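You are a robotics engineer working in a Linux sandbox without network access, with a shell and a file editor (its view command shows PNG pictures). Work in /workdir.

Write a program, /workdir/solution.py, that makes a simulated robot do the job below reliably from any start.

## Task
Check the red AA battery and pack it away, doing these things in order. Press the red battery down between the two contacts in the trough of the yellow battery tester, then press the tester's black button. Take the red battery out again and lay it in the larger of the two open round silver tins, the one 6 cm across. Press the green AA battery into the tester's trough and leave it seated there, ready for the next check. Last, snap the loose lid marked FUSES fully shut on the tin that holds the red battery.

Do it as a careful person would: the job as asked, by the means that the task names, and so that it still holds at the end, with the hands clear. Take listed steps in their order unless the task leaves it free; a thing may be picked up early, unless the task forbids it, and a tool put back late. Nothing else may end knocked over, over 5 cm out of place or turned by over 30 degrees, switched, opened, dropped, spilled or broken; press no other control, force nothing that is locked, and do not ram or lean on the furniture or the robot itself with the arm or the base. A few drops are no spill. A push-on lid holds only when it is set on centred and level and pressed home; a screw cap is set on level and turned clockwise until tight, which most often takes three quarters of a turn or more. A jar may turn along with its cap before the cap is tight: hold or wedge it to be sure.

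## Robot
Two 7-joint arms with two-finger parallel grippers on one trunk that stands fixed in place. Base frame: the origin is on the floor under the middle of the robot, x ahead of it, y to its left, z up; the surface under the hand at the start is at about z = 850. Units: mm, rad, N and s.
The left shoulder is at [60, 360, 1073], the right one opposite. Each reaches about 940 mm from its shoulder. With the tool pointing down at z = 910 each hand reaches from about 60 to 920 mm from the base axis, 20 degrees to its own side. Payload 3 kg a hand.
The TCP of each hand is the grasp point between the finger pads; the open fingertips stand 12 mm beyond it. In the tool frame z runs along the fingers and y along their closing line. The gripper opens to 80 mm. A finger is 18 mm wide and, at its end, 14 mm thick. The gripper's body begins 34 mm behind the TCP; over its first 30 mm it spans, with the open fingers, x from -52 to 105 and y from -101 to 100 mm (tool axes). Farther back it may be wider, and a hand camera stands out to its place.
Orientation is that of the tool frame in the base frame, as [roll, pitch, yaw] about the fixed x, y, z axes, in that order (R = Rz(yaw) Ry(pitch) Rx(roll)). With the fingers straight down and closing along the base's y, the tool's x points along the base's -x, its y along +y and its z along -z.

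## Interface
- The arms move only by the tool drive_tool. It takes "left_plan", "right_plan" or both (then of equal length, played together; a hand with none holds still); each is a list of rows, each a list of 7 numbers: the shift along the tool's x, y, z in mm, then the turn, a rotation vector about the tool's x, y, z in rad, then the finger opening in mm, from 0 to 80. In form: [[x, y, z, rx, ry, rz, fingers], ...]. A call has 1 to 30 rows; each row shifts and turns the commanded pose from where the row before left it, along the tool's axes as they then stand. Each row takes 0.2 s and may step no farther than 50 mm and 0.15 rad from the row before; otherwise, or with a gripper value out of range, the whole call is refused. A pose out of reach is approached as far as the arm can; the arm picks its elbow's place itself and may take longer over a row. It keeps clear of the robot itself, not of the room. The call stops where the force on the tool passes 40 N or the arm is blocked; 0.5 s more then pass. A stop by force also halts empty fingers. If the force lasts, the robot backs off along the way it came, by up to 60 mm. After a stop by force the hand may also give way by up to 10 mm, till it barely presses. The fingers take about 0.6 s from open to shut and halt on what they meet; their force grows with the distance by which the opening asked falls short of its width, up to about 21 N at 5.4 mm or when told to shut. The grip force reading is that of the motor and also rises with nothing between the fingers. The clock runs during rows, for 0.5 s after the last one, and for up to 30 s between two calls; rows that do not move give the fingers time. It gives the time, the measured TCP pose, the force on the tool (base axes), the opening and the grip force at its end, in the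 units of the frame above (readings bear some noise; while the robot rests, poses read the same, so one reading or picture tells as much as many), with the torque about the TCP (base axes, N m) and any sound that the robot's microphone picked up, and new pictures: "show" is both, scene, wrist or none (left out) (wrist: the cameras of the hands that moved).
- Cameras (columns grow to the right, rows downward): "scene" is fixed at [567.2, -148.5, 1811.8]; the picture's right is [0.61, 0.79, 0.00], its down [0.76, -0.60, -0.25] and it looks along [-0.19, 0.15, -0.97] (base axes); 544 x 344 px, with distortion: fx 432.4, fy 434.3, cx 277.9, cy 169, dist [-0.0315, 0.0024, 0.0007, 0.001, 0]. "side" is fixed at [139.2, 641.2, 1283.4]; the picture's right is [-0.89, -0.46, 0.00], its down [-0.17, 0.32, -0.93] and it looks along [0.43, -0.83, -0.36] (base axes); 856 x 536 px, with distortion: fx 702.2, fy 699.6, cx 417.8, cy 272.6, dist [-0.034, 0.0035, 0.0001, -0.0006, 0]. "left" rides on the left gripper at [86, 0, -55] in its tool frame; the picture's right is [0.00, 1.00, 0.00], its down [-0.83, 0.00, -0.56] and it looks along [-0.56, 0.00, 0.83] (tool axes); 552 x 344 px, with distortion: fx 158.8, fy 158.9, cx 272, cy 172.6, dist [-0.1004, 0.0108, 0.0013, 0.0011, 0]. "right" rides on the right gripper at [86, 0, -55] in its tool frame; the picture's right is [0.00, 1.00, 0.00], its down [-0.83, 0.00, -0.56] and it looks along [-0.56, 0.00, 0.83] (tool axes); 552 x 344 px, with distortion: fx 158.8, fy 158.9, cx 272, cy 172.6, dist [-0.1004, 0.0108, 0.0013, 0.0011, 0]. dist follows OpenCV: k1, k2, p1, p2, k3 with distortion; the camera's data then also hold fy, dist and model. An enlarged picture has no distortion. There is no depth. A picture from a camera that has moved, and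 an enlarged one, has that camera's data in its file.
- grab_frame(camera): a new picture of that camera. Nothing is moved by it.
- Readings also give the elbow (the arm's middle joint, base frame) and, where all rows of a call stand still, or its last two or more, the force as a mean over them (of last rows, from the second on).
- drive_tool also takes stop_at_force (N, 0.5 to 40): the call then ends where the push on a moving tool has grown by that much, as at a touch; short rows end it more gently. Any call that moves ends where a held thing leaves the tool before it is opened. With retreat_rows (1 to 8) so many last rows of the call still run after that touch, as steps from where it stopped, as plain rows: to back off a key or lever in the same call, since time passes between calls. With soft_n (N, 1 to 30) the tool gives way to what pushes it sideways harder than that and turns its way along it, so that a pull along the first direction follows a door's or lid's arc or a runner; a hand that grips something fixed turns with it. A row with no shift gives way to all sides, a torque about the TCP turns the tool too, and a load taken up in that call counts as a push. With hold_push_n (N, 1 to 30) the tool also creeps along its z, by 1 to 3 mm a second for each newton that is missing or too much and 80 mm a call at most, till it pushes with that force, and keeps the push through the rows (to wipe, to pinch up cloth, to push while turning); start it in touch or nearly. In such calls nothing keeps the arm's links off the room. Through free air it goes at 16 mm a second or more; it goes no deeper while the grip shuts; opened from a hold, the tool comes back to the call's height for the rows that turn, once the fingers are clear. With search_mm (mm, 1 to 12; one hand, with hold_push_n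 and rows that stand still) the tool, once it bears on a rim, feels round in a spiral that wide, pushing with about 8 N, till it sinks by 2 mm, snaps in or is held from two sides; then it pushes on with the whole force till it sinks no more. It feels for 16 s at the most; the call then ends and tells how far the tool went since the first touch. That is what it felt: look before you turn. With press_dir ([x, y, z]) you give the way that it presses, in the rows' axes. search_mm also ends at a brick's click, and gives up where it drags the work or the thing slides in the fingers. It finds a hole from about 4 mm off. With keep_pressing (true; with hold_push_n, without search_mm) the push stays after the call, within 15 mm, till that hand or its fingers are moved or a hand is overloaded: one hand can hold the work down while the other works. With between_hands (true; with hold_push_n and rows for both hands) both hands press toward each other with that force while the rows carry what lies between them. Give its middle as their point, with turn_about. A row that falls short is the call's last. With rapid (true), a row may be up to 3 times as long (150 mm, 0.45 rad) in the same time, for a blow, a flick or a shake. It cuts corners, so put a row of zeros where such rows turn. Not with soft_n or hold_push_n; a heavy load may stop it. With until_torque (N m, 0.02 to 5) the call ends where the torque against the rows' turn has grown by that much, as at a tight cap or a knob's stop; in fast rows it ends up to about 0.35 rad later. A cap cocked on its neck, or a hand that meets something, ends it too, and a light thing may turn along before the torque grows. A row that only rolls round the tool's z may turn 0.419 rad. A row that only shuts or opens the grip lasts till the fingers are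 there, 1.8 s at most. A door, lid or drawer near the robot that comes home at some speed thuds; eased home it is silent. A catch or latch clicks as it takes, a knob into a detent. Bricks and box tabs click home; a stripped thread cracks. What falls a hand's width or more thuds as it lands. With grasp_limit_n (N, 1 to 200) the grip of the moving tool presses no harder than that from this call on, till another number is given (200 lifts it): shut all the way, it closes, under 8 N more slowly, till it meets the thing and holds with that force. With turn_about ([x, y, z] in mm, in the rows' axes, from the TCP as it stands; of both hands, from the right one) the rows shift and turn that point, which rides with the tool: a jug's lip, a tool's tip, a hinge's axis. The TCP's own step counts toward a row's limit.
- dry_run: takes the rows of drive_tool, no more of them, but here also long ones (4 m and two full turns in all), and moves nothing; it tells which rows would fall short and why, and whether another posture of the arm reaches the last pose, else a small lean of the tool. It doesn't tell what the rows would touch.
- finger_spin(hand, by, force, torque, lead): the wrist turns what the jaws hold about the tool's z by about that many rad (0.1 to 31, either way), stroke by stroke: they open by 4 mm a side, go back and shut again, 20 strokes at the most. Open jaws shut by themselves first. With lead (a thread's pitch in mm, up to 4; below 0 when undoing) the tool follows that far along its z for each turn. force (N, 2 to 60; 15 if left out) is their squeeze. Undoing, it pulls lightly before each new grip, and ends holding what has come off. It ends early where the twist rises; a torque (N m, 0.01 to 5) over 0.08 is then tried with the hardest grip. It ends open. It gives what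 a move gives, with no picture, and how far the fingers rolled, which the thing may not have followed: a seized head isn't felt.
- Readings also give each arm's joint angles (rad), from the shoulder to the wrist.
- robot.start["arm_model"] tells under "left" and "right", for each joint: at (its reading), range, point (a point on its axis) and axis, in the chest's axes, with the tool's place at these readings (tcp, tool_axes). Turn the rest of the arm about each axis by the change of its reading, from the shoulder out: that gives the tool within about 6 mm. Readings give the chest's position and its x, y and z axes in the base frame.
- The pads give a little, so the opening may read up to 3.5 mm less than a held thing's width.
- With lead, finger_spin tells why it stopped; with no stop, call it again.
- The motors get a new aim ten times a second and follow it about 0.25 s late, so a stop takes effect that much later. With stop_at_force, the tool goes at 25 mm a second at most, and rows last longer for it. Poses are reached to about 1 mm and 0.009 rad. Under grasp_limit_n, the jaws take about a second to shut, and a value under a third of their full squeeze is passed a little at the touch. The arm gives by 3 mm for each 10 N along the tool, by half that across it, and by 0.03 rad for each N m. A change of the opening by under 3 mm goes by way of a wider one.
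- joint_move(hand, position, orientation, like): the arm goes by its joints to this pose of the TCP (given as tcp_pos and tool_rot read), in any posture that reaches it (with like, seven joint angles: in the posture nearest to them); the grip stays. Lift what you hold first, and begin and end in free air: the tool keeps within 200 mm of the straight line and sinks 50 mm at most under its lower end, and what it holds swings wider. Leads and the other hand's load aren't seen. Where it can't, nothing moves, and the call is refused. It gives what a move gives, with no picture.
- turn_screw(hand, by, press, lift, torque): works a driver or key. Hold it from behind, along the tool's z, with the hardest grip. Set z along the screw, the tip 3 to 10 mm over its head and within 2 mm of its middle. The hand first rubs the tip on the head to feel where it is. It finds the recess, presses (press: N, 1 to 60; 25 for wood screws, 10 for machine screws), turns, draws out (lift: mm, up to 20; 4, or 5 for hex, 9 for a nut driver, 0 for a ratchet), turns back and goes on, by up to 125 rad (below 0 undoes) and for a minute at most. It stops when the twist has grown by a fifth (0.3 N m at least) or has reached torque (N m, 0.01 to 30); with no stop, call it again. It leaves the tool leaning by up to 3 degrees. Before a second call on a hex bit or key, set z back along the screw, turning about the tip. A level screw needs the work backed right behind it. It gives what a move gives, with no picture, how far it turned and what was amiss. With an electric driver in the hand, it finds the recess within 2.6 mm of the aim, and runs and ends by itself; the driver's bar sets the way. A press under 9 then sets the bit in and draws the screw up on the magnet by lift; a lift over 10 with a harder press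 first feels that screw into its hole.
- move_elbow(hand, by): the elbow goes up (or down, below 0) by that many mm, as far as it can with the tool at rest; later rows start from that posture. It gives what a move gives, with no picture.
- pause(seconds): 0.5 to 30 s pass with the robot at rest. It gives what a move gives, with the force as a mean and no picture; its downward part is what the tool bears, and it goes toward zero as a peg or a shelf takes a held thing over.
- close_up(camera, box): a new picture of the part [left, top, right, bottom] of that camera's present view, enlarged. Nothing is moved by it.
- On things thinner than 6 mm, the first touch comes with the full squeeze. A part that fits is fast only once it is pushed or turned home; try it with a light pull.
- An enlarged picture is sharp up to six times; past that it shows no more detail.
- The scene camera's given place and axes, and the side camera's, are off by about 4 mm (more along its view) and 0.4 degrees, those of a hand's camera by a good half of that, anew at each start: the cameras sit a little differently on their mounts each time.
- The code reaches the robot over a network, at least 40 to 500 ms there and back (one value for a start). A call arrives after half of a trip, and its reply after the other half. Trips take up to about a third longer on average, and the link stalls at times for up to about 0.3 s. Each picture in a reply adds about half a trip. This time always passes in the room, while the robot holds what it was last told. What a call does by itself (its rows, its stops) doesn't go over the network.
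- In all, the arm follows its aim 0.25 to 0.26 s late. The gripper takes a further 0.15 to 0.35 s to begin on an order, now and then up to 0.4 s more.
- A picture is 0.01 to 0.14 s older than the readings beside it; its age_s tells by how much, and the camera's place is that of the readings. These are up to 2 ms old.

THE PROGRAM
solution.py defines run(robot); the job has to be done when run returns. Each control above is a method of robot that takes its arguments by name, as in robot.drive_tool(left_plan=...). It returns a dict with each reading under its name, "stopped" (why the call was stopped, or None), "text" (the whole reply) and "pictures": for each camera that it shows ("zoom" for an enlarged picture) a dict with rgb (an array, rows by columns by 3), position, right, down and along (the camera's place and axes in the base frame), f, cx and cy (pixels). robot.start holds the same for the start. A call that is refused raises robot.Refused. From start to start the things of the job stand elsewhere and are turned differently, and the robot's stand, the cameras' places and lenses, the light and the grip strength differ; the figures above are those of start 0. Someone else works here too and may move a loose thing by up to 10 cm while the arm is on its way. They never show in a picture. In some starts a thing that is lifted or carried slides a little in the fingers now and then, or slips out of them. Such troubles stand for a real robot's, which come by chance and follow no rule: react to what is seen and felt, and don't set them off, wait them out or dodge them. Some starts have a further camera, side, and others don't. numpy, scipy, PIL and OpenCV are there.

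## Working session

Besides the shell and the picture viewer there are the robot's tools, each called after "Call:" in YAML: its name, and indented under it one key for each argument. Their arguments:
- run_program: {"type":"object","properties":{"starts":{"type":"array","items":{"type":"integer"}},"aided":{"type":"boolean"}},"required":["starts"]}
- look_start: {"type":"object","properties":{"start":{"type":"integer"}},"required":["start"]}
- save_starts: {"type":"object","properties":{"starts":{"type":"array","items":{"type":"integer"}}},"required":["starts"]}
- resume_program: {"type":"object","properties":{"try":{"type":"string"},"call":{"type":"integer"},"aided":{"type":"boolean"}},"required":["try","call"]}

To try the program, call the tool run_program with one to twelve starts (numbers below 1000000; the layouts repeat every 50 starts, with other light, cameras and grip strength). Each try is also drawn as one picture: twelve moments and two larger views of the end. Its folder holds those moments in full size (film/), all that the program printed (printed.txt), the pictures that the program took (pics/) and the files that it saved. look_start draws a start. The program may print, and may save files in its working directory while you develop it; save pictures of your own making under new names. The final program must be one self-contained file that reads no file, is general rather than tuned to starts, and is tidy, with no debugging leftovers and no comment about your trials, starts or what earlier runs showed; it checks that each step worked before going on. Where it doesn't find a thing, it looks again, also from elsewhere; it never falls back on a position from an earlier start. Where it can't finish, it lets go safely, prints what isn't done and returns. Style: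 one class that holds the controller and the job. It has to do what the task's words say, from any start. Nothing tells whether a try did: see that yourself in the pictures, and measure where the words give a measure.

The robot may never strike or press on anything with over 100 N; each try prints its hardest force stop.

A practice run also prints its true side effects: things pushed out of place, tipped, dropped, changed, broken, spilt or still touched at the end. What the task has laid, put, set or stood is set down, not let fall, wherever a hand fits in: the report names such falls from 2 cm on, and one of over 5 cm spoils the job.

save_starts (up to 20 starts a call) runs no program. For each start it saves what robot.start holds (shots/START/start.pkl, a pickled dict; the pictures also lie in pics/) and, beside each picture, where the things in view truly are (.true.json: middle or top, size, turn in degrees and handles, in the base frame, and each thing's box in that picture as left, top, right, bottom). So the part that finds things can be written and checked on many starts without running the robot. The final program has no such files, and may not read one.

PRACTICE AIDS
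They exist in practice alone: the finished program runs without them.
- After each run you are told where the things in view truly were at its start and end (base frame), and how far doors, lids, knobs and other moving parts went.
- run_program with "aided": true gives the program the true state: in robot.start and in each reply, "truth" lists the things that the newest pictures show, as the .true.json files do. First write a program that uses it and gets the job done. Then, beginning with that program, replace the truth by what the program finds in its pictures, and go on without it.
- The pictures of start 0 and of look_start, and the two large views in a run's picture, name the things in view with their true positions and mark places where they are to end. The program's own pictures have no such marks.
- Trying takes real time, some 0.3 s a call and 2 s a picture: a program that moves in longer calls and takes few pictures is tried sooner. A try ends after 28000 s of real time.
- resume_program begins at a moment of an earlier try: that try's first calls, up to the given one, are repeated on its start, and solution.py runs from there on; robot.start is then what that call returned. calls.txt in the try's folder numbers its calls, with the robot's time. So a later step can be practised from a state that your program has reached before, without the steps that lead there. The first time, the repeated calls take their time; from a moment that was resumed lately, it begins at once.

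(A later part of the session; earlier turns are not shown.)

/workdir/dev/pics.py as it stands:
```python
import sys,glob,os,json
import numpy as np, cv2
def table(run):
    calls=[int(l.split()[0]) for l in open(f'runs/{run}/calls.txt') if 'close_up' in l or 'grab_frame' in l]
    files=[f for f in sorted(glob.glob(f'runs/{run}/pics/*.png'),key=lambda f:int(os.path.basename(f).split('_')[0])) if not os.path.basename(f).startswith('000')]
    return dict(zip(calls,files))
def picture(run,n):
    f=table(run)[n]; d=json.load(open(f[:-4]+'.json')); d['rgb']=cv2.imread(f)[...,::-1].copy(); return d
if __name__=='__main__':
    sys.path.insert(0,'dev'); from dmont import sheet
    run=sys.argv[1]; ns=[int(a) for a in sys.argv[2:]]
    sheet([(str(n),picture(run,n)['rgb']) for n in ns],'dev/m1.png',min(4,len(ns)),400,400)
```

```bash
cd /workdir && cp dev/main_v5.py solution.py; for r in runs/041_*; do echo == $r; grep -h "####\|!!!!\|GRIPS\|take_battery>touch\|take_battery>grasp>fingers\|STOP\|Traceback" $r/log.txt | sed -E 's/ +/ /g; s/pick>take_battery>//' | cut -c1-150; done
```

```text
== runs/041_start0
 GRIPS [(14, 0.0, 0.0), (50, 3.0, -0.0), (50, 3.0, -0.0), (14, 15.0, -0.0), (14, 15.0, 0.0)]
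!!!! RuntimeError('green: it has been moved')
 GRIPS [(14, 0.0, 0.0), (50, 3.0, 0.0), (50, 3.0, 0.0), (14, 15.0, -0.0), (14, 15.0, -0.0)]
 47 t63.0 l touch>drive rows21 [561.1, 99.4, 864.9] F [-0.5, -0.1, 0.7] w 25.5 
 48 t64.4 l grasp>fingers>drive rows1 [561.3, 99.5, 865.1] F [-0.3, 0.1, -0.4] w 13.4 
#### CASE 0 front 40
 GRIPS [(14, 15.0, -0.0), (14, -0.0, 4.5)]
 65 t102.7 l touch>drive rows21 [565.0, 157.4, 865.3] F [0.1, 0.2, 0.8] w 25.0 
 66 t104.0 l grasp>fingers>drive rows1 [565.0, 157.4, 865.2] F [0.2, -0.1, 0.7] w 13.1 
!!!! RuntimeError('green: put down to be taken afresh')
 GRIPS [(14, 0.0, 0.0), (50, 3.0, 0.0), (50, 3.0, 0.0), (14, 15.0, -0.0), (14, 15.0, -0.0)]
 79 t127.8 l touch>drive rows21 [636.5, 119.7, 888.5] F [-0.8, 0.6, 0.1] w 25.4 
 80 t129.2 l grasp>fingers>drive rows1 [636.6, 119.7, 888.9] F [0.1, -0.6, -0.1] w 13.5 
#### RESULT 0 front 40 setbacks 1
#### CASE 1 front -31
 GRIPS [(14, 0.0, 0.0), (14, 15.0, -0.0), (14, 15.0, -4.5)]
 97 t167.2 l touch>drive rows21 [578.3, 61.5, 864.9] F [0.0, 0.2, 0.0] w 25.4 
 98 t168.6 l grasp>fingers>drive rows1 [578.3, 61.5, 864.8] F [-0.6, -0.3, -0.9] w 13.4 
#### RESULT 1 front -31 setbacks 0
#### CASE 2 right -14
 GRIPS [(50, 9.0, 2.5)]
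115 t209.5 l touch>drive rows21 [651.0, 52.3, 865.9] F [0.2, 0.6, 0.3] w 59.7 
116 t211.4 l grasp>fingers>drive rows1 [651.0, 52.3, 865.9] F [0.1, 0.4, -0.5] w 49.2 
!!!! RuntimeError('green: put down to be taken afresh')
 GRIPS [(14, 0.0, 0.0), (50, 3.0, -0.0), (50, 3.0, -0.0), (14, 15.0, -0.0), (14, 15.0, -0.0)]
129 t235.5 l touch>drive rows21 [636.0, 120.5, 888.2] F [-0.5, 0.2, -0.2] w 25.0 
130 t236.8 l grasp>fingers>drive rows1 [636.5, 120.2, 888.4] F [0.3, -0.4, -0.1] w 13.4 
#### RESULT 2 right -14 setbacks 1
#### CASE 3 front 3
 GRIPS [(50, 5.0, 0.0), (50, 3.0, -0.5)]
147 t273.3 l touch>drive rows21 [582.5, 105.3, 865.3] F [-0.2, -1.1, 0.6] w 60.1 
148 t275.1 l grasp>fingers>drive rows1 [582.5, 105.3, 865.5] F [0.4, 0.1, 0.6] w 49.3 
!!!! RuntimeError('green: put down to be taken afresh')
 GRIPS [(14, 0.0, 0.0), (50, 3.0, 0.0), (50, 3.0, 0.0), (14, 15.0, -0.0), (14, 15.0, -0.0)]
161 t297.2 l touch>drive rows21 [637.9, 119.7, 888.6] F [0.9, 0.8, 0.3] w 24.5 
162 t298.6 l grasp>fingers>drive rows1 [637.9, 119.8, 888.5] F [0.1, 0.7, 0.3] w 13.4 
#### RESULT 3 front 3 setbacks 1
#### CASE 4 front -32
 GRIPS [(14, -0.0, -1.0), (14, 15.0, 0.0), (50, 9.0, 4.5)]
179 t336.8 l touch>drive rows21 [576.1, 76.2, 865.2] F [-0.2, 0.2, -0.7] w 25.4 
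180 t338.2 l grasp>fingers>drive rows1 [576.0, 76.2, 865.1] F [1.0, 0.4, -1.0] w 13.2 
#### RESULT 4 front -32 setbacks 0
#### CASE 5 right 10
 GRIPS [(50, 9.0, 0.0)]
!!!! RuntimeError('green: it has been moved')
 GRIPS [(50, 9.0, -0.0)]
!!!! RuntimeError('green: it has been moved')
 GRIPS [(50, 9.0, -0.0)]
!!!! RuntimeError('green: it has been moved')
 GRIPS [(50, 9.0, 0.0)]
!!!! RuntimeError('green: it has been moved')
 GRIPS [(50, 9.0, -0.0)]
!!!! RuntimeError('green: it has been moved')
 GRIPS [(50, 9.0, -0.0)]
!!!! RuntimeError('green: it has been moved')
 GRIPS [(50, 9.0, 0.0)]
!!!! RuntimeError('green: it has been moved')
 GRIPS [(50, 9.0, -0.0)]
!!!! RuntimeError('green: it has been moved')
#### RESULT 5 right 10 setbacks None
== runs/041_start1
 GRIPS [(14, 0.0, 0.0), (50, 3.0, 0.0), (50, 3.0, 0.0), (14, 15.0, 0.0), (14, 15.0, 0.0)]
 43 t47.5 l touch>drive rows21 [575.1, -14.3, 864.3] F [0.1, -0.2, 0.4] w 24.7 
 44 t48.7 l grasp>fingers>drive rows1 [575.1, -14.3, 864.3] F [-0.5, 0.0, 0.1] w 13.2 
#### CASE 0 front -1
 GRIPS [(50, 5.0, -0.0)]
 61 t82.9 l touch>drive rows21 [585.0, 40.6, 864.3] F [0.8, 0.2, 0.3] w 60.5 
 62 t84.8 l grasp>fingers>drive rows1 [584.9, 40.6, 864.4] F [0.8, -0.7, -0.8] w 49.3 
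!!!! RuntimeError('green: put down to be taken afresh')
 GRIPS [(14, 0.0, 0.0), (50, 3.0, 0.0), (50, 3.0, 0.0), (14, 15.0, -0.0), (14, 15.0, -0.0)]
 75 t104.4 l touch>drive rows21 [639.3, 67.6, 887.0] F [0.4, 1.2, -0.9] w 24.7 
 76 t105.6 l grasp>fingers>drive rows1 [639.1, 67.7, 886.8] F [-1.2, 0.2, -0.3] w 13.4 
#### RESULT 0 front -1 setbacks 1
#### CASE 1 front -27
 GRIPS [(14, 21.0, -2.0), (50, 9.0, 3.5)]
 93 t140.7 l touch>drive rows21 [566.5, 33.3, 864.5] F [-0.4, -1.0, 0.1] w 24.4 
 94 t141.9 l grasp>fingers>drive rows1 [566.4, 33.3, 864.5] F [0.9, 0.2, 0.0] w 13.5 
!!!! RuntimeError('green: put down to be taken afresh')
 GRIPS [(14, 0.0, 0.0), (50, 3.0, -0.0), (50, 3.0, -0.0), (14, 15.0, 0.0), (14, 15.0, 0.0)]
107 t162.3 l touch>drive rows21 [636.5, 90.2, 888.5] F [-0.5, -0.2, 0.3] w 25.0 
108 t163.5 l grasp>fingers>drive rows1 [636.5, 90.2, 888.5] F [0.0, 0.0, 0.5] w 12.9 
#### RESULT 1 front -27 setbacks 1
#### CASE 2 front 22
 GRIPS [(14, 0.0, 0.0), (14, 15.0, 0.0), (50, 9.0, -2.5)]
125 t200.2 l touch>drive rows21 [580.5, 127.4, 864.5] F [-0.7, -0.8, -0.3] w 24.7 
126 t201.4 l grasp>fingers>drive rows1 [580.4, 127.5, 864.5] F [0.6, -0.4, 0.4] w 13.3 
#### RESULT 2 front 22 setbacks 0
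#### CASE 3 front 20
 GRIPS [(50, 9.0, -0.0), (14, 24.0, 4.5)]
143 t239.7 l touch>drive rows21 [574.1, 52.4, 864.4] F [1.1, 0.5, -0.4] w 61.0 
144 t241.2 l grasp>fingers>drive rows1 [574.1, 52.4, 864.4] F [-0.5, 0.3, -0.4] w 49.1 
!!!! RuntimeError('green: put down to be taken afresh')
 GRIPS [(14, 0.0, 0.0), (50, 3.0, -0.0), (50, 3.0, -0.0), (14, 15.0, -0.0), (14, 15.0, -0.0)]
157 t264.1 l touch>drive rows21 [638.0, 67.9, 888.4] F [-0.7, 0.5, 0.8] w 24.4 
158 t265.3 l grasp>fingers>drive rows1 [638.1, 67.9, 888.3] F [0.8, -0.4, 0.1] w 13.2 
#### RESULT 3 front 20 setbacks 1
#### CASE 4 front 29
 GRIPS [(14, 15.0, 0.0), (50, 9.0, -4.5)]
175 t301.5 l touch>drive rows21 [573.6, 115.7, 864.8] F [-1.0, -0.1, -0.6] w 25.5 
176 t302.8 l grasp>fingers>drive rows1 [573.7, 115.8, 864.8] F [1.2, -0.3, 0.3] w 13.2 
!!!! RuntimeError('green: put down to be taken afresh')
 GRIPS [(14, 0.0, 0.0), (50, 3.0, 0.0), (50, 3.0, 0.0), (14, 15.0, 0.0), (14, 15.0, 0.0)]
189 t323.6 l touch>drive rows21 [639.3, 67.6, 887.9] F [0.2, -0.3, 0.4] w 24.9 
190 t324.8 l grasp>fingers>drive rows1 [639.3, 67.6, 887.9] F [0.7, 0.0, -0.4] w 13.2 
#### RESULT 4 front 29 setbacks 1
#### CASE 5 front 19
 GRIPS [(14, 0.0, 0.0), (50, 9.0, 0.0), (14, 15.0, 0.0)]
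207 t359.1 l touch>drive rows21 [581.7, 126.8, 863.2] F [0.4, 0.2, 0.5] w 25.3 
208 t360.3 l grasp>fingers>drive rows1 [581.7, 126.9, 863.1] F [0.8, -0.1, -0.5] w 13.4 
#### RESULT 5 front 19 setbacks 0
== runs/041_start10
 GRIPS [(14, 0.0, 0.0), (50, 3.0, 0.0), (50, 3.0, 0.0), (14, 15.0, 0.0), (14, 15.0, 0.0)]
!!!! RuntimeError('green: it has been moved')
 GRIPS [(14, 0.0, 0.0), (50, 3.0, -0.0), (50, 3.0, -0.0), (14, 15.0, 0.0), (14, 15.0, 0.0)]
 47 t52.9 l touch>drive rows21 [444.6, 19.0, 865.1] F [-0.3, -0.1, 0.1] w 24.9 
 48 t54.0 l grasp>fingers>drive rows1 [444.5, 19.0, 865.2] F [-0.8, 0.2, 0.6] w 13.1 
#### CASE 0 front 24
 GRIPS [(50, 7.0, -1.0), (50, 3.0, -4.5), (14, 24.0, 3.5)]
 72 t99.3 l touch>drive rows21 [522.4, 98.4, 864.5] F [-0.4, 0.4, -0.2] w 61.1 
 73 t101.0 l grasp>fingers>drive rows1 [522.5, 98.4, 864.8] F [-0.7, 0.2, -0.3] w 48.9 
!!!! RuntimeError('green: put down to be taken afresh')
 GRIPS [(14, 0.0, 0.0), (50, 3.0, -0.0), (50, 3.0, -0.0), (14, 15.0, 0.0), (14, 15.0, 0.0)]
 86 t123.2 l touch>drive rows21 [586.1, 120.2, 887.0] F [-0.8, -0.1, 0.1] w 24.4 
 87 t124.4 l grasp>fingers>drive rows1 [586.1, 120.2, 887.0] F [0.2, 0.2, 0.2] w 13.4 
#### RESULT 0 front 24 setbacks 1
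#### CASE 1 right -16
 GRIPS [(50, 9.0, 2.0), (14, 21.0, 0.0)]
104 t160.8 l touch>drive rows21 [627.3, 52.7, 864.3] F [0.7, -0.6, -0.9] w 59.9 
105 t162.5 l grasp>fingers>drive rows1 [627.2, 52.6, 864.4] F [0.0, -0.9, 0.1] w 49.3 
!!!! RuntimeError('green: put down to be taken afresh')
 GRIPS [(14, 0.0, 0.0), (50, 3.0, -0.0), (50, 3.0, -0.0), (14, 15.0, 0.0), (14, 15.0, 0.0)]
118 t183.3 l touch>drive rows21 [587.1, 119.7, 887.7] F [0.3, 0.5, 0.5] w 25.2 
119 t184.5 l grasp>fingers>drive rows1 [587.0, 119.7, 887.7] F [0.7, 0.8, 0.7] w 13.4 
#### RESULT 1 right -16 setbacks 1
#### CASE 2 front -20
 GRIPS [(50, 9.0, -0.0), (14, 24.0, -4.5)]
136 t216.9 l touch>drive rows21 [521.7, 128.0, 863.8] F [-0.2, 1.0, 0.2] w 60.7 
137 t218.6 l grasp>fingers>drive rows1 [521.7, 128.0, 863.8] F [0.0, 0.9, -0.3] w 49.3 
!!!! RuntimeError('green: put down to be taken afresh')
 GRIPS [(14, 0.0, 0.0), (50, 3.0, 0.0), (50, 3.0, 0.0), (14, 15.0, -0.0), (14, 15.0, -0.0)]
150 t237.4 l touch>drive rows21 [586.4, 121.5, 886.6] F [0.2, 0.2, 0.3] w 25.2 
151 t238.6 l grasp>fingers>drive rows1 [586.3, 121.5, 886.6] F [0.9, -0.1, -0.7] w 13.1 
#### RESULT 2 front -20 setbacks 1
#### CASE 3 left 43
 GRIPS [(14, 0.0, -4.5), (14, 15.0, -0.0)]
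168 t272.1 l touch>drive rows21 [594.0, 190.6, 886.2] F [0.3, -0.1, 0.8] w 24.4 TOUCH 10
172 t279.9 l touch>drive rows21 [607.1, 198.3, 865.0] F [-0.2, 0.0, -0.6] w 24.4 
173 t281.1 l grasp>fingers>drive rows1 [607.1, 198.3, 864.9] F [0.5, 0.0, -0.2] w 12.9 
!!!! RuntimeError('green: put down to be taken afresh')
 GRIPS [(14, 0.0, 0.0), (50, 3.0, 0.0), (50, 3.0, 0.0), (14, 15.0, 0.0), (14, 15.0, 0.0)]
186 t301.8 l touch>drive rows21 [587.4, 120.0, 889.7] F [-0.6, -0.2, 1.5] w 24.8 
187 t303.2 l grasp>fingers>drive rows1 [587.3, 120.0, 889.7] F [0.7, -0.7, -0.4] w 12.8 
#### RESULT 3 left 43 setbacks 1
#### CASE 4 left -12
 GRIPS [(50, 9.0, -0.0)]
204 t339.9 l touch>drive rows21 [590.2, 184.7, 865.4] F [-0.7, 0.5, -0.7] w 60.8 
205 t342.0 l grasp>fingers>drive rows1 [590.2, 184.5, 865.4] F [-0.1, 0.9, -0.9] w 49.2 
!!!! RuntimeError('green: put down to be taken afresh')
 GRIPS [(14, 0.0, 0.0), (50, 3.0, -0.0), (50, 3.0, -0.0), (14, 15.0, 0.0), (14, 15.0, 0.0)]
218 t363.2 l touch>drive rows21 [587.1, 120.4, 888.2] F [0.2, -0.6, 0.2] w 25.0 
219 t364.4 l grasp>fingers>drive rows1 [587.1, 120.4, 888.2] F [0.1, -1.1, -0.9] w 13.3 
#### RESULT 4 left -12 setbacks 1
#### CASE 5 right -19
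 GRIPS [(50, 9.0, 0.5)]
236 t401.4 l touch>drive rows21 [583.4, 50.7, 864.8] F [-0.1, 0.6, 0.2] w 61.0 
237 t403.1 l grasp>fingers>drive rows1 [583.4, 51.1, 864.9] F [-0.5, -0.2, 0.3] w 49.0 
!!!! RuntimeError('green: put down to be taken afresh')
 GRIPS [(14, 0.0, 0.0), (50, 3.0, 0.0), (50, 3.0, 0.0), (14, 15.0, 0.0), (14, 15.0, 0.0)]
250 t424.1 l touch>drive rows21 [586.5, 118.3, 886.8] F [-1.0, -0.6, -0.6] w 25.0 
251 t425.2 l grasp>fingers>drive rows1 [586.6, 118.4, 886.6] F [0.3, -0.4, -0.7] w 13.5 
#### RESULT 5 right -19 setbacks 1
== runs/041_start4
 GRIPS [(14, 0.0, 0.0), (50, 3.0, 0.0), (50, 3.0, 0.0), (14, 15.0, 0.0), (14, 15.0, -0.0)]
 42 t50.4 l touch>drive rows21 [514.3, -13.8, 865.7] F [-0.2, -0.3, 0.1] w 24.7 
 43 t51.6 l grasp>fingers>drive rows1 [514.2, -13.7, 864.6] F [-0.2, 0.2, 0.5] w 13.4 
#### CASE 0 front -12
 GRIPS [(14, 0.0, -3.5), (50, 9.0, -0.0), (14, 15.0, -0.0)]
 60 t88.5 l touch>drive rows21 [539.0, 17.2, 864.9] F [-0.1, 0.9, 0.2] w 25.2 
 61 t89.8 l grasp>fingers>drive rows1 [539.0, 17.3, 865.0] F [-0.6, 0.3, -0.2] w 13.2 
#### RESULT 0 front -12 setbacks 0
#### CASE 1 tin 10
 GRIPS [(50, 3.0, 0.0), (14, 15.0, -0.0), (14, 0.0, 4.5)]
 78 t128.7 l touch>drive rows21 [551.9, -35.3, 865.2] F [0.6, -0.1, -0.8] w 60.0 
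 79 t130.6 l grasp>fingers>drive rows1 [551.9, -35.3, 865.3] F [0.4, 0.0, -0.2] w 49.0 
!!!! RuntimeError('green: put down to be taken afresh')
 GRIPS [(14, 0.0, 0.0), (50, 3.0, 0.0), (50, 3.0, 0.0), (14, 15.0, -0.0), (14, 15.0, -0.0)]
 92 t154.1 l touch>drive rows21 [589.2, 70.7, 889.4] F [-0.4, 0.5, -0.5] w 25.4 
 93 t155.4 l grasp>fingers>drive rows1 [589.3, 70.6, 889.3] F [0.8, 0.8, 1.0] w 13.3 
#### RESULT 1 tin 10 setbacks 1
#### CASE 2 front -5
 GRIPS [(50, 7.0, 0.0), (14, 24.0, 3.5)]
110 t189.9 l touch>drive rows21 [539.9, 39.8, 865.3] F [-1.0, 0.1, 0.0] w 59.9 
111 t191.8 l grasp>fingers>drive rows1 [539.8, 39.8, 865.2] F [-0.5, -0.1, 0.3] w 49.0 
!!!! RuntimeError('green: put down to be taken afresh')
 GRIPS [(14, 0.0, 0.0), (50, 3.0, -0.0), (50, 3.0, -0.0), (14, 15.0, -0.0), (14, 15.0, -0.0)]
124 t212.1 l touch>drive rows21 [595.5, 72.1, 887.8] F [0.1, 0.8, 0.1] w 24.8 
125 t213.4 l grasp>fingers>drive rows1 [595.4, 72.1, 887.7] F [-1.3, 0.2, 0.0] w 13.4 
#### RESULT 2 front -5 setbacks 1
#### CASE 3 front 32
 GRIPS [(14, 15.0, 0.5)]
142 t250.1 l touch>drive rows21 [527.1, 112.1, 864.9] F [-0.9, -0.5, 0.6] w 25.3 
143 t251.4 l grasp>fingers>drive rows1 [527.0, 112.1, 864.9] F [0.4, -0.1, -0.6] w 13.0 
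!!!! RuntimeError('green: put down to be taken afresh')
 GRIPS [(14, 0.0, 0.0), (50, 3.0, -0.0), (50, 3.0, -0.0), (14, 15.0, 0.0), (14, 15.0, 0.0)]
156 t272.6 l touch>drive rows21 [595.0, 70.8, 888.1] F [0.6, -0.4, -0.6] w 25.0 
157 t273.8 l grasp>fingers>drive rows1 [595.0, 70.8, 888.1] F [0.5, 0.3, 0.0] w 13.3 
#### RESULT 3 front 32 setbacks 1
#### CASE 4 front -33
 GRIPS [(14, 15.0, -1.5)]
174 t309.6 l touch>drive rows21 [526.4, 48.1, 865.0] F [0.3, -0.2, 0.7] w 25.1 TOUCH 21
175 t310.9 l grasp>fingers>drive rows1 [526.4, 48.1, 865.1] F [-1.0, -0.1, -0.5] w 13.3 
!!!! RuntimeError('green: put down to be taken afresh')
 GRIPS [(14, 0.0, 0.0), (50, 3.0, 0.0), (50, 3.0, 0.0), (14, 15.0, 0.0), (14, 15.0, 0.0)]
188 t332.7 l touch>drive rows21 [594.6, 86.5, 888.2] F [-0.3, 0.2, -0.7] w 25.1 
189 t334.0 l grasp>fingers>drive rows1 [594.6, 86.5, 888.2] F [0.3, 0.7, 0.8] w 13.2 
#### RESULT 4 front -33 setbacks 1
#### CASE 5 front -23
 GRIPS [(14, 18.0, -0.0), (50, 9.0, 3.5)]
206 t369.9 l touch>drive rows21 [533.3, 20.5, 865.5] F [0.2, -0.3, 0.6] w 24.9 
207 t371.2 l grasp>fingers>drive rows1 [533.2, 20.5, 865.5] F [-0.2, 0.3, 0.2] w 13.3 
!!!! RuntimeError('green: put down to be taken afresh')
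 GRIPS [(14, 0.0, 0.0), (50, 3.0, -0.0), (50, 3.0, -0.0), (14, 15.0, 0.0), (14, 15.0, 0.0)]
220 t392.8 l touch>drive rows21 [595.7, 89.0, 887.7] F [0.4, 0.1, 1.0] w 25.2 
221 t394.1 l grasp>fingers>drive rows1 [595.8, 89.1, 887.9] F [-0.4, 0.4, 0.2] w 13.2 
#### RESULT 5 front -23 setbacks 1
== runs/041_start6
 GRIPS [(14, 0.0, 0.0), (50, 3.0, 0.0), (50, 3.0, 0.0), (14, 15.0, -0.0), (14, 15.0, -0.0)]
 43 t48.5 l touch>drive rows21 [561.9, -78.0, 865.2] F [-0.4, 0.2, 1.1] w 25.0 
 44 t49.7 l grasp>fingers>drive rows1 [561.9, -78.1, 865.1] F [0.0, -0.2, -0.2] w 13.4 
#### CASE 0 front -42
 GRIPS [(14, 0.0, -4.5), (14, 15.0, -0.0)]
 61 t84.8 l touch>drive rows21 [572.8, 11.3, 865.7] F [0.5, 0.1, 0.0] w 25.0 
 62 t86.0 l grasp>fingers>drive rows1 [572.8, 11.2, 865.8] F [0.3, 0.7, -0.6] w 13.1 
#### RESULT 0 front -42 setbacks 0
#### CASE 1 front -39
 GRIPS [(14, 15.0, 0.0), (14, 0.0, -4.5)]
 79 t119.4 l touch>drive rows21 [567.8, -20.0, 864.7] F [0.9, -0.3, 0.3] w 25.5 
 80 t120.6 l grasp>fingers>drive rows1 [567.7, -20.0, 864.6] F [-0.1, -0.3, -0.2] w 13.0 
!!!! RuntimeError('green: put down to be taken afresh')
 GRIPS [(14, 0.0, 0.0), (50, 3.0, 0.0), (50, 3.0, 0.0), (14, 15.0, 0.0), (14, 15.0, 0.0)]
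 93 t141.4 l touch>drive rows21 [638.6, 36.1, 888.7] F [0.3, -0.9, -0.1] w 25.3 
 94 t142.7 l grasp>fingers>drive rows1 [639.5, 35.2, 888.4] F [-0.1, -0.2, 0.8] w 12.9 
#### RESULT 1 front -39 setbacks 1
#### CASE 2 right 16
 GRIPS [(50, 9.0, -2.0)]
111 t177.5 l touch>drive rows21 [639.7, -46.6, 865.1] F [-0.4, 0.7, -0.3] w 60.8 
112 t179.2 l grasp>fingers>drive rows1 [639.8, -46.5, 865.1] F [0.4, -0.5, 0.4] w 49.1 
!!!! RuntimeError('green: put down to be taken afresh')
 GRIPS [(14, 0.0, 0.0), (50, 3.0, -0.0), (50, 3.0, -0.0), (14, 15.0, 0.0), (14, 15.0, 0.0)]
125 t200.0 l touch>drive rows21 [639.4, 22.4, 889.3] F [-0.3, 0.4, -0.2] w 24.5 
126 t201.2 l grasp>fingers>drive rows1 [639.3, 22.4, 889.2] F [0.7, -0.7, 0.5] w 13.0 
#### RESULT 2 right 16 setbacks 1
#### CASE 3 front 35
 GRIPS [(14, 15.0, 1.0)]
143 t236.3 l touch>drive rows21 [568.7, 53.4, 865.6] F [-0.2, 0.0, -0.3] w 25.1 
144 t237.7 l grasp>fingers>drive rows1 [568.6, 53.5, 865.5] F [-0.1, -0.6, 0.1] w 13.2 
!!!! RuntimeError('green: put down to be taken afresh')
 GRIPS [(14, 0.0, 0.0), (50, 3.0, 0.0), (50, 3.0, 0.0), (14, 15.0, 0.0), (14, 15.0, 0.0)]
157 t259.0 l touch>drive rows21 [637.4, 20.4, 887.3] F [-0.1, -0.2, 0.6] w 25.3 
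158 t260.2 l grasp>fingers>drive rows1 [637.4, 20.5, 887.3] F [-0.7, 0.5, 0.3] w 13.6 
#### RESULT 3 front 35 setbacks 1
166 t275.3 l stage>move>drive rows3 [601.2, 121.0, 876.1] F [-1.4, 0.9, 4.3] w 13.7 STOP stopped in row 2 (left hand): the force on the tool passed it
#### staging failed RuntimeError('stopped in row 2 (left hand): the force on the tool passed its limit at 46 N (the readings are from after the stop);
#### CASE 4 ? 0
 GRIPS [(14, 0.0, 0.0), (50, 3.0, -0.0), (50, 3.0, -0.0), (14, 15.0, 0.0), (14, 15.0, 0.0)]
175 t288.7 l touch>drive rows21 [567.3, 99.9, 867.4] F [0.5, -0.6, 0.5] w 25.0 
176 t289.9 l grasp>fingers>drive rows1 [567.2, 99.9, 867.3] F [-0.5, -0.3, 0.2] w 13.1 
#### RESULT 4 ? 0 setbacks 0
#### CASE 5 tin 27
 GRIPS [(50, 7.0, 0.0), (14, 15.0, -0.0), (14, 0.0, -4.5)]
193 t326.8 l touch>drive rows21 [522.3, -205.9, 867.4] F [-0.4, -1.0, -0.3] w 60.4 
194 t328.5 l grasp>fingers>drive rows1 [522.2, -205.9, 867.4] F [0.7, 0.3, -0.1] w 49.3 
!!!! RuntimeError('green: put down to be taken afresh')
 GRIPS [(14, 0.0, 0.0), (50, 3.0, 0.0), (50, 3.0, 0.0), (14, 15.0, -0.0), (14, 15.0, -0.0)]
207 t349.9 l touch>drive rows21 [639.5, 20.8, 888.8] F [0.4, 0.2, 0.0] w 24.7 
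208 t351.1 l grasp>fingers>drive rows1 [639.5, 20.8, 888.9] F [-0.5, -0.4, -0.3] w 13.3 
#### RESULT 5 tin 27 setbacks 1
== runs/041_start7
 GRIPS [(14, 0.0, 0.0), (50, 3.0, -0.0), (50, 3.0, -0.0), (14, 15.0, -0.0), (14, 15.0, -0.0)]
 40 t49.1 l touch>drive rows21 [519.6, 25.5, 865.7] F [0.0, 0.5, -0.6] w 25.3 
 41 t50.3 l grasp>fingers>drive rows1 [519.6, 25.5, 865.7] F [0.1, 0.6, 0.0] w 13.1 
#### CASE 0 front -1
 GRIPS [(50, 7.0, 0.0)]
 58 t84.8 l touch>drive rows21 [582.4, 120.9, 864.5] F [-0.6, 0.4, -0.5] w 60.4 
 59 t86.5 l grasp>fingers>drive rows1 [582.4, 120.9, 864.5] F [0.1, 0.0, 0.2] w 49.3 
!!!! RuntimeError('green: put down to be taken afresh')
 GRIPS [(14, 0.0, 0.0), (50, 3.0, -0.0), (50, 3.0, -0.0), (14, 15.0, 0.0), (14, 15.0, 0.0)]
 72 t106.2 l touch>drive rows21 [636.1, 117.5, 887.9] F [1.0, 0.5, -0.6] w 25.5 
 73 t107.6 l grasp>fingers>drive rows1 [636.1, 117.7, 888.1] F [0.0, 0.0, 1.1] w 13.4 
#### RESULT 0 front -1 setbacks 1
#### CASE 1 left -22
 GRIPS [(50, 9.0, 1.0), (14, 24.0, -4.5)]
 90 t146.0 l touch>drive rows21 [653.6, 188.8, 862.8] F [-0.4, 0.9, 0.1] w 59.9 
 91 t147.8 l grasp>fingers>drive rows1 [653.6, 188.7, 862.9] F [-0.1, 0.4, 0.0] w 49.5 
!!!! RuntimeError('green: put down to be taken afresh')
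 GRIPS [(14, 0.0, 0.0), (50, 3.0, -0.0), (50, 3.0, -0.0), (14, 15.0, 0.0), (14, 15.0, -0.0)]
104 t169.8 l touch>drive rows21 [637.2, 119.7, 888.4] F [0.8, -0.4, -0.5] w 25.0 
105 t171.2 l grasp>fingers>drive rows1 [636.3, 119.2, 888.5] F [-0.2, -1.0, -0.1] w 13.5 
#### RESULT 1 left -22 setbacks 1
#### CASE 2 front 42
 GRIPS [(14, 0.0, -4.5), (14, 15.0, -0.0)]
122 t207.0 l touch>drive rows21 [571.5, 115.7, 865.8] F [-0.2, 0.3, 0.1] w 24.9 
123 t208.1 l grasp>fingers>drive rows1 [571.6, 115.7, 865.9] F [0.3, 0.0, -1.0] w 13.3 
#### RESULT 2 front 42 setbacks 0
#### CASE 3 front -30
 GRIPS [(14, 15.0, 0.0), (50, 9.0, 4.5)]
140 t244.4 l touch>drive rows21 [571.7, 73.4, 864.8] F [-0.2, -0.3, 0.3] w 25.4 
141 t245.4 l grasp>fingers>drive rows1 [571.8, 73.3, 864.0] F [-0.6, -0.2, 0.5] w 13.5 
!!!! RuntimeError('green: put down to be taken afresh')
 GRIPS [(14, 0.0, 0.0), (50, 3.0, -0.0), (50, 3.0, -0.0), (14, 15.0, 0.0), (14, 15.0, 0.0)]
154 t266.7 l touch>drive rows21 [641.0, 134.4, 888.9] F [0.8, -0.9, -0.4] w 25.0 
155 t267.9 l grasp>fingers>drive rows1 [641.1, 134.3, 889.0] F [-0.5, -0.1, 0.2] w 13.1 
#### RESULT 3 front -30 setbacks 1
#### CASE 4 right -28
 GRIPS [(14, 21.0, -0.0), (50, 9.0, 4.5)]
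172 t303.6 l touch>drive rows21 [689.8, 46.2, 863.4] F [-0.2, 0.0, -0.1] w 24.7 
173 t304.8 l grasp>fingers>drive rows1 [689.7, 46.3, 863.7] F [-0.9, 0.0, -0.3] w 13.4 
!!!! RuntimeError('green: put down to be taken afresh')
 GRIPS [(14, 0.0, 0.0), (50, 3.0, -0.0), (50, 3.0, -0.0), (14, 15.0, -0.0), (14, 15.0, -0.0)]
186 t326.9 l touch>drive rows21 [638.0, 141.3, 888.2] F [-0.7, 0.3, -0.2] w 25.2 
187 t328.1 l grasp>fingers>drive rows1 [637.9, 141.3, 888.2] F [0.8, -0.6, -0.3] w 13.3 
#### RESULT 4 right -28 setbacks 1
#### CASE 5 front 34
 GRIPS [(14, 15.0, 2.0)]
204 t364.9 l touch>drive rows21 [568.4, 155.9, 864.8] F [0.4, 0.2, 1.1] w 24.6 
205 t365.9 l grasp>fingers>drive rows1 [568.4, 156.0, 864.8] F [-0.8, -0.2, 0.5] w 13.5 
!!!! RuntimeError('green: put down to be taken afresh')
 GRIPS [(14, 0.0, 0.0), (50, 3.0, 0.0), (50, 3.0, 0.0), (14, 15.0, 0.0), (14, 15.0, 0.0)]
218 t387.2 l touch>drive rows21 [637.3, 118.9, 889.4] F [0.2, 0.3, -1.3] w 24.4 
219 t388.4 l grasp>fingers>drive rows1 [637.2, 118.9, 889.3] F [-0.3, -0.1, 0.3] w 13.1 
#### RESULT 5 front 34 setbacks 1
```

```bash
cd /workdir && cmp solution.py dev/main_v5.py && echo "solution = v5" && sed -n '/CASE 5/,$p' runs/041_start0/log.txt | sed -E 's/ +/ /g' | cut -c1-190 | head -24; n=$(sed -n '/CASE 5/,$p' runs/041_start0/log.txt | grep "sight" | head -4 | awk '{print $1}' | tr '\n' ' '); echo $n; python3 dev/pics.py 041_start0 $n; grep -h "take_battery>refresh" runs/041_*/log.txt | sed -E 's/ +/ /g' | grep -v NONE | sed -E 's/.*\] ([0-9.]+) dT.*/\1/' | sort -n | head -20 | tr '\n' ' '
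```

```text
solution = v5
#### CASE 5 right 10
190 t367.1 l pick>locate>travel>move>drive rows9 [662.6, 13.7, 950.1] F [0.0, 0.1, 0.0] w 79.7 
191 sight pick>locate green afresh [624.36 64.14 857.14 0.99 0.16 -0.04 0.39] 0.95 dT [-1.64 0.14 0.14] dyaw 0.4 tilt 113
192 t369.6 l pick>locate>travel>move>drive rows3 [687.6, 62.6, 951.3] F [0.1, 0.1, 0.6] w 79.7 
193 sight pick>locate green [624.38 64.05 857.14 0.99 0.16 0.01 0.42] 0.78 dT [-1.62 0.05 0.14] dyaw 0.4 tilt 113
 stereo green [624.17 64.13 857.75 0.99 0.16 -0.04 0.37] 0.78 dT [-1.83 0.13 0.75] dyaw -0.0 tilt 113
194 sight pick>take_battery>free_grips>neighbours>refresh tester [664.32 132.02 875. 1. -0. 0. 0. ] 1.0 dT [-0.69 0.05 13. ]
 GRIPS [(50, 9.0, 0.0)]
195 t373.3 l pick>take_battery>travel>move>drive rows9 [625.5, 55.0, 909.8] F [-0.5, 0.8, 0.0] w 60.4 
196 sight pick>take_battery>refresh green NONE at [624.17 64.13 857.75] 0.47 
!!!! RuntimeError('green: it has been moved')
197 t374.9 l pick>let_go>open_up>lift_clear>drive rows2 [625.6, 55.4, 925.0] F [-0.6, 1.2, -0.5] w 60.4 
199 sight pick>locate>choose_hand>place>scan green afresh left NONE at [620. 66. 865.4] 0.4 
200 t378.7 l pick>locate>choose_hand>place>lookouts>travel>move>drive rows4 [626.2, 54.5, 1040.0] F [-0.4, -0.5, 0.3] w 79.6 
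202 sight pick>locate>choose_hand>place>scan green afresh left [624.46 63.36 856.86 0.99 0.15 -0.04 -0.22] 0.73 dT [-1.54 -0.64 -0.14] dyaw -0.3 tilt 113
203 t382.6 l pick>locate>travel>move>drive rows7 [660.3, 12.9, 951.1] F [0.3, -0.9, -0.9] w 79.6 
204 sight pick>locate green afresh [624.33 63.89 857.47 0.99 0.16 -0.04 0.37] 0.93 dT [-1.67 -0.11 0.47] dyaw 0.4 tilt 113
205 t385.1 l pick>locate>travel>move>drive rows3 [686.3, 62.9, 950.5] F [-1.0, 0.3, 0.5] w 79.6 
206 sight pick>locate green [624.48 64.01 857.47 0.99 0.15 -0.02 0.37] 0.78 dT [-1.52 0.01 0.47] dyaw -0.3 tilt 113
 stereo green [624.47 63.94 857.26 0.99 0.16 -0.03 0.4 ] 0.78 dT [-1.53 -0.06 0.26] dyaw 0.1 tilt 113
207 sight pick>take_battery>free_grips>neighbours>refresh tester [664.49 131.91 875. 1. -0. 0. -0.01] 1.0 dT [-0.52 -0.06 13. ]
 GRIPS [(50, 9.0, -0.0)]
208 t388.8 l pick>take_battery>travel>move>drive rows9 [625.3, 54.0, 909.1] F [0.1, -0.6, -0.6] w 60.6 
209 sight pick>take_battery>refresh green NONE at [624.47 63.94 857.65] 0.48 
191 193 194 196
0.6 0.6 0.65 0.67 0.67 0.73 0.73 0.75 0.75 0.75 0.77 0.78 0.78 0.78 0.78 0.8 0.8 0.8 0.8 0.82 
```

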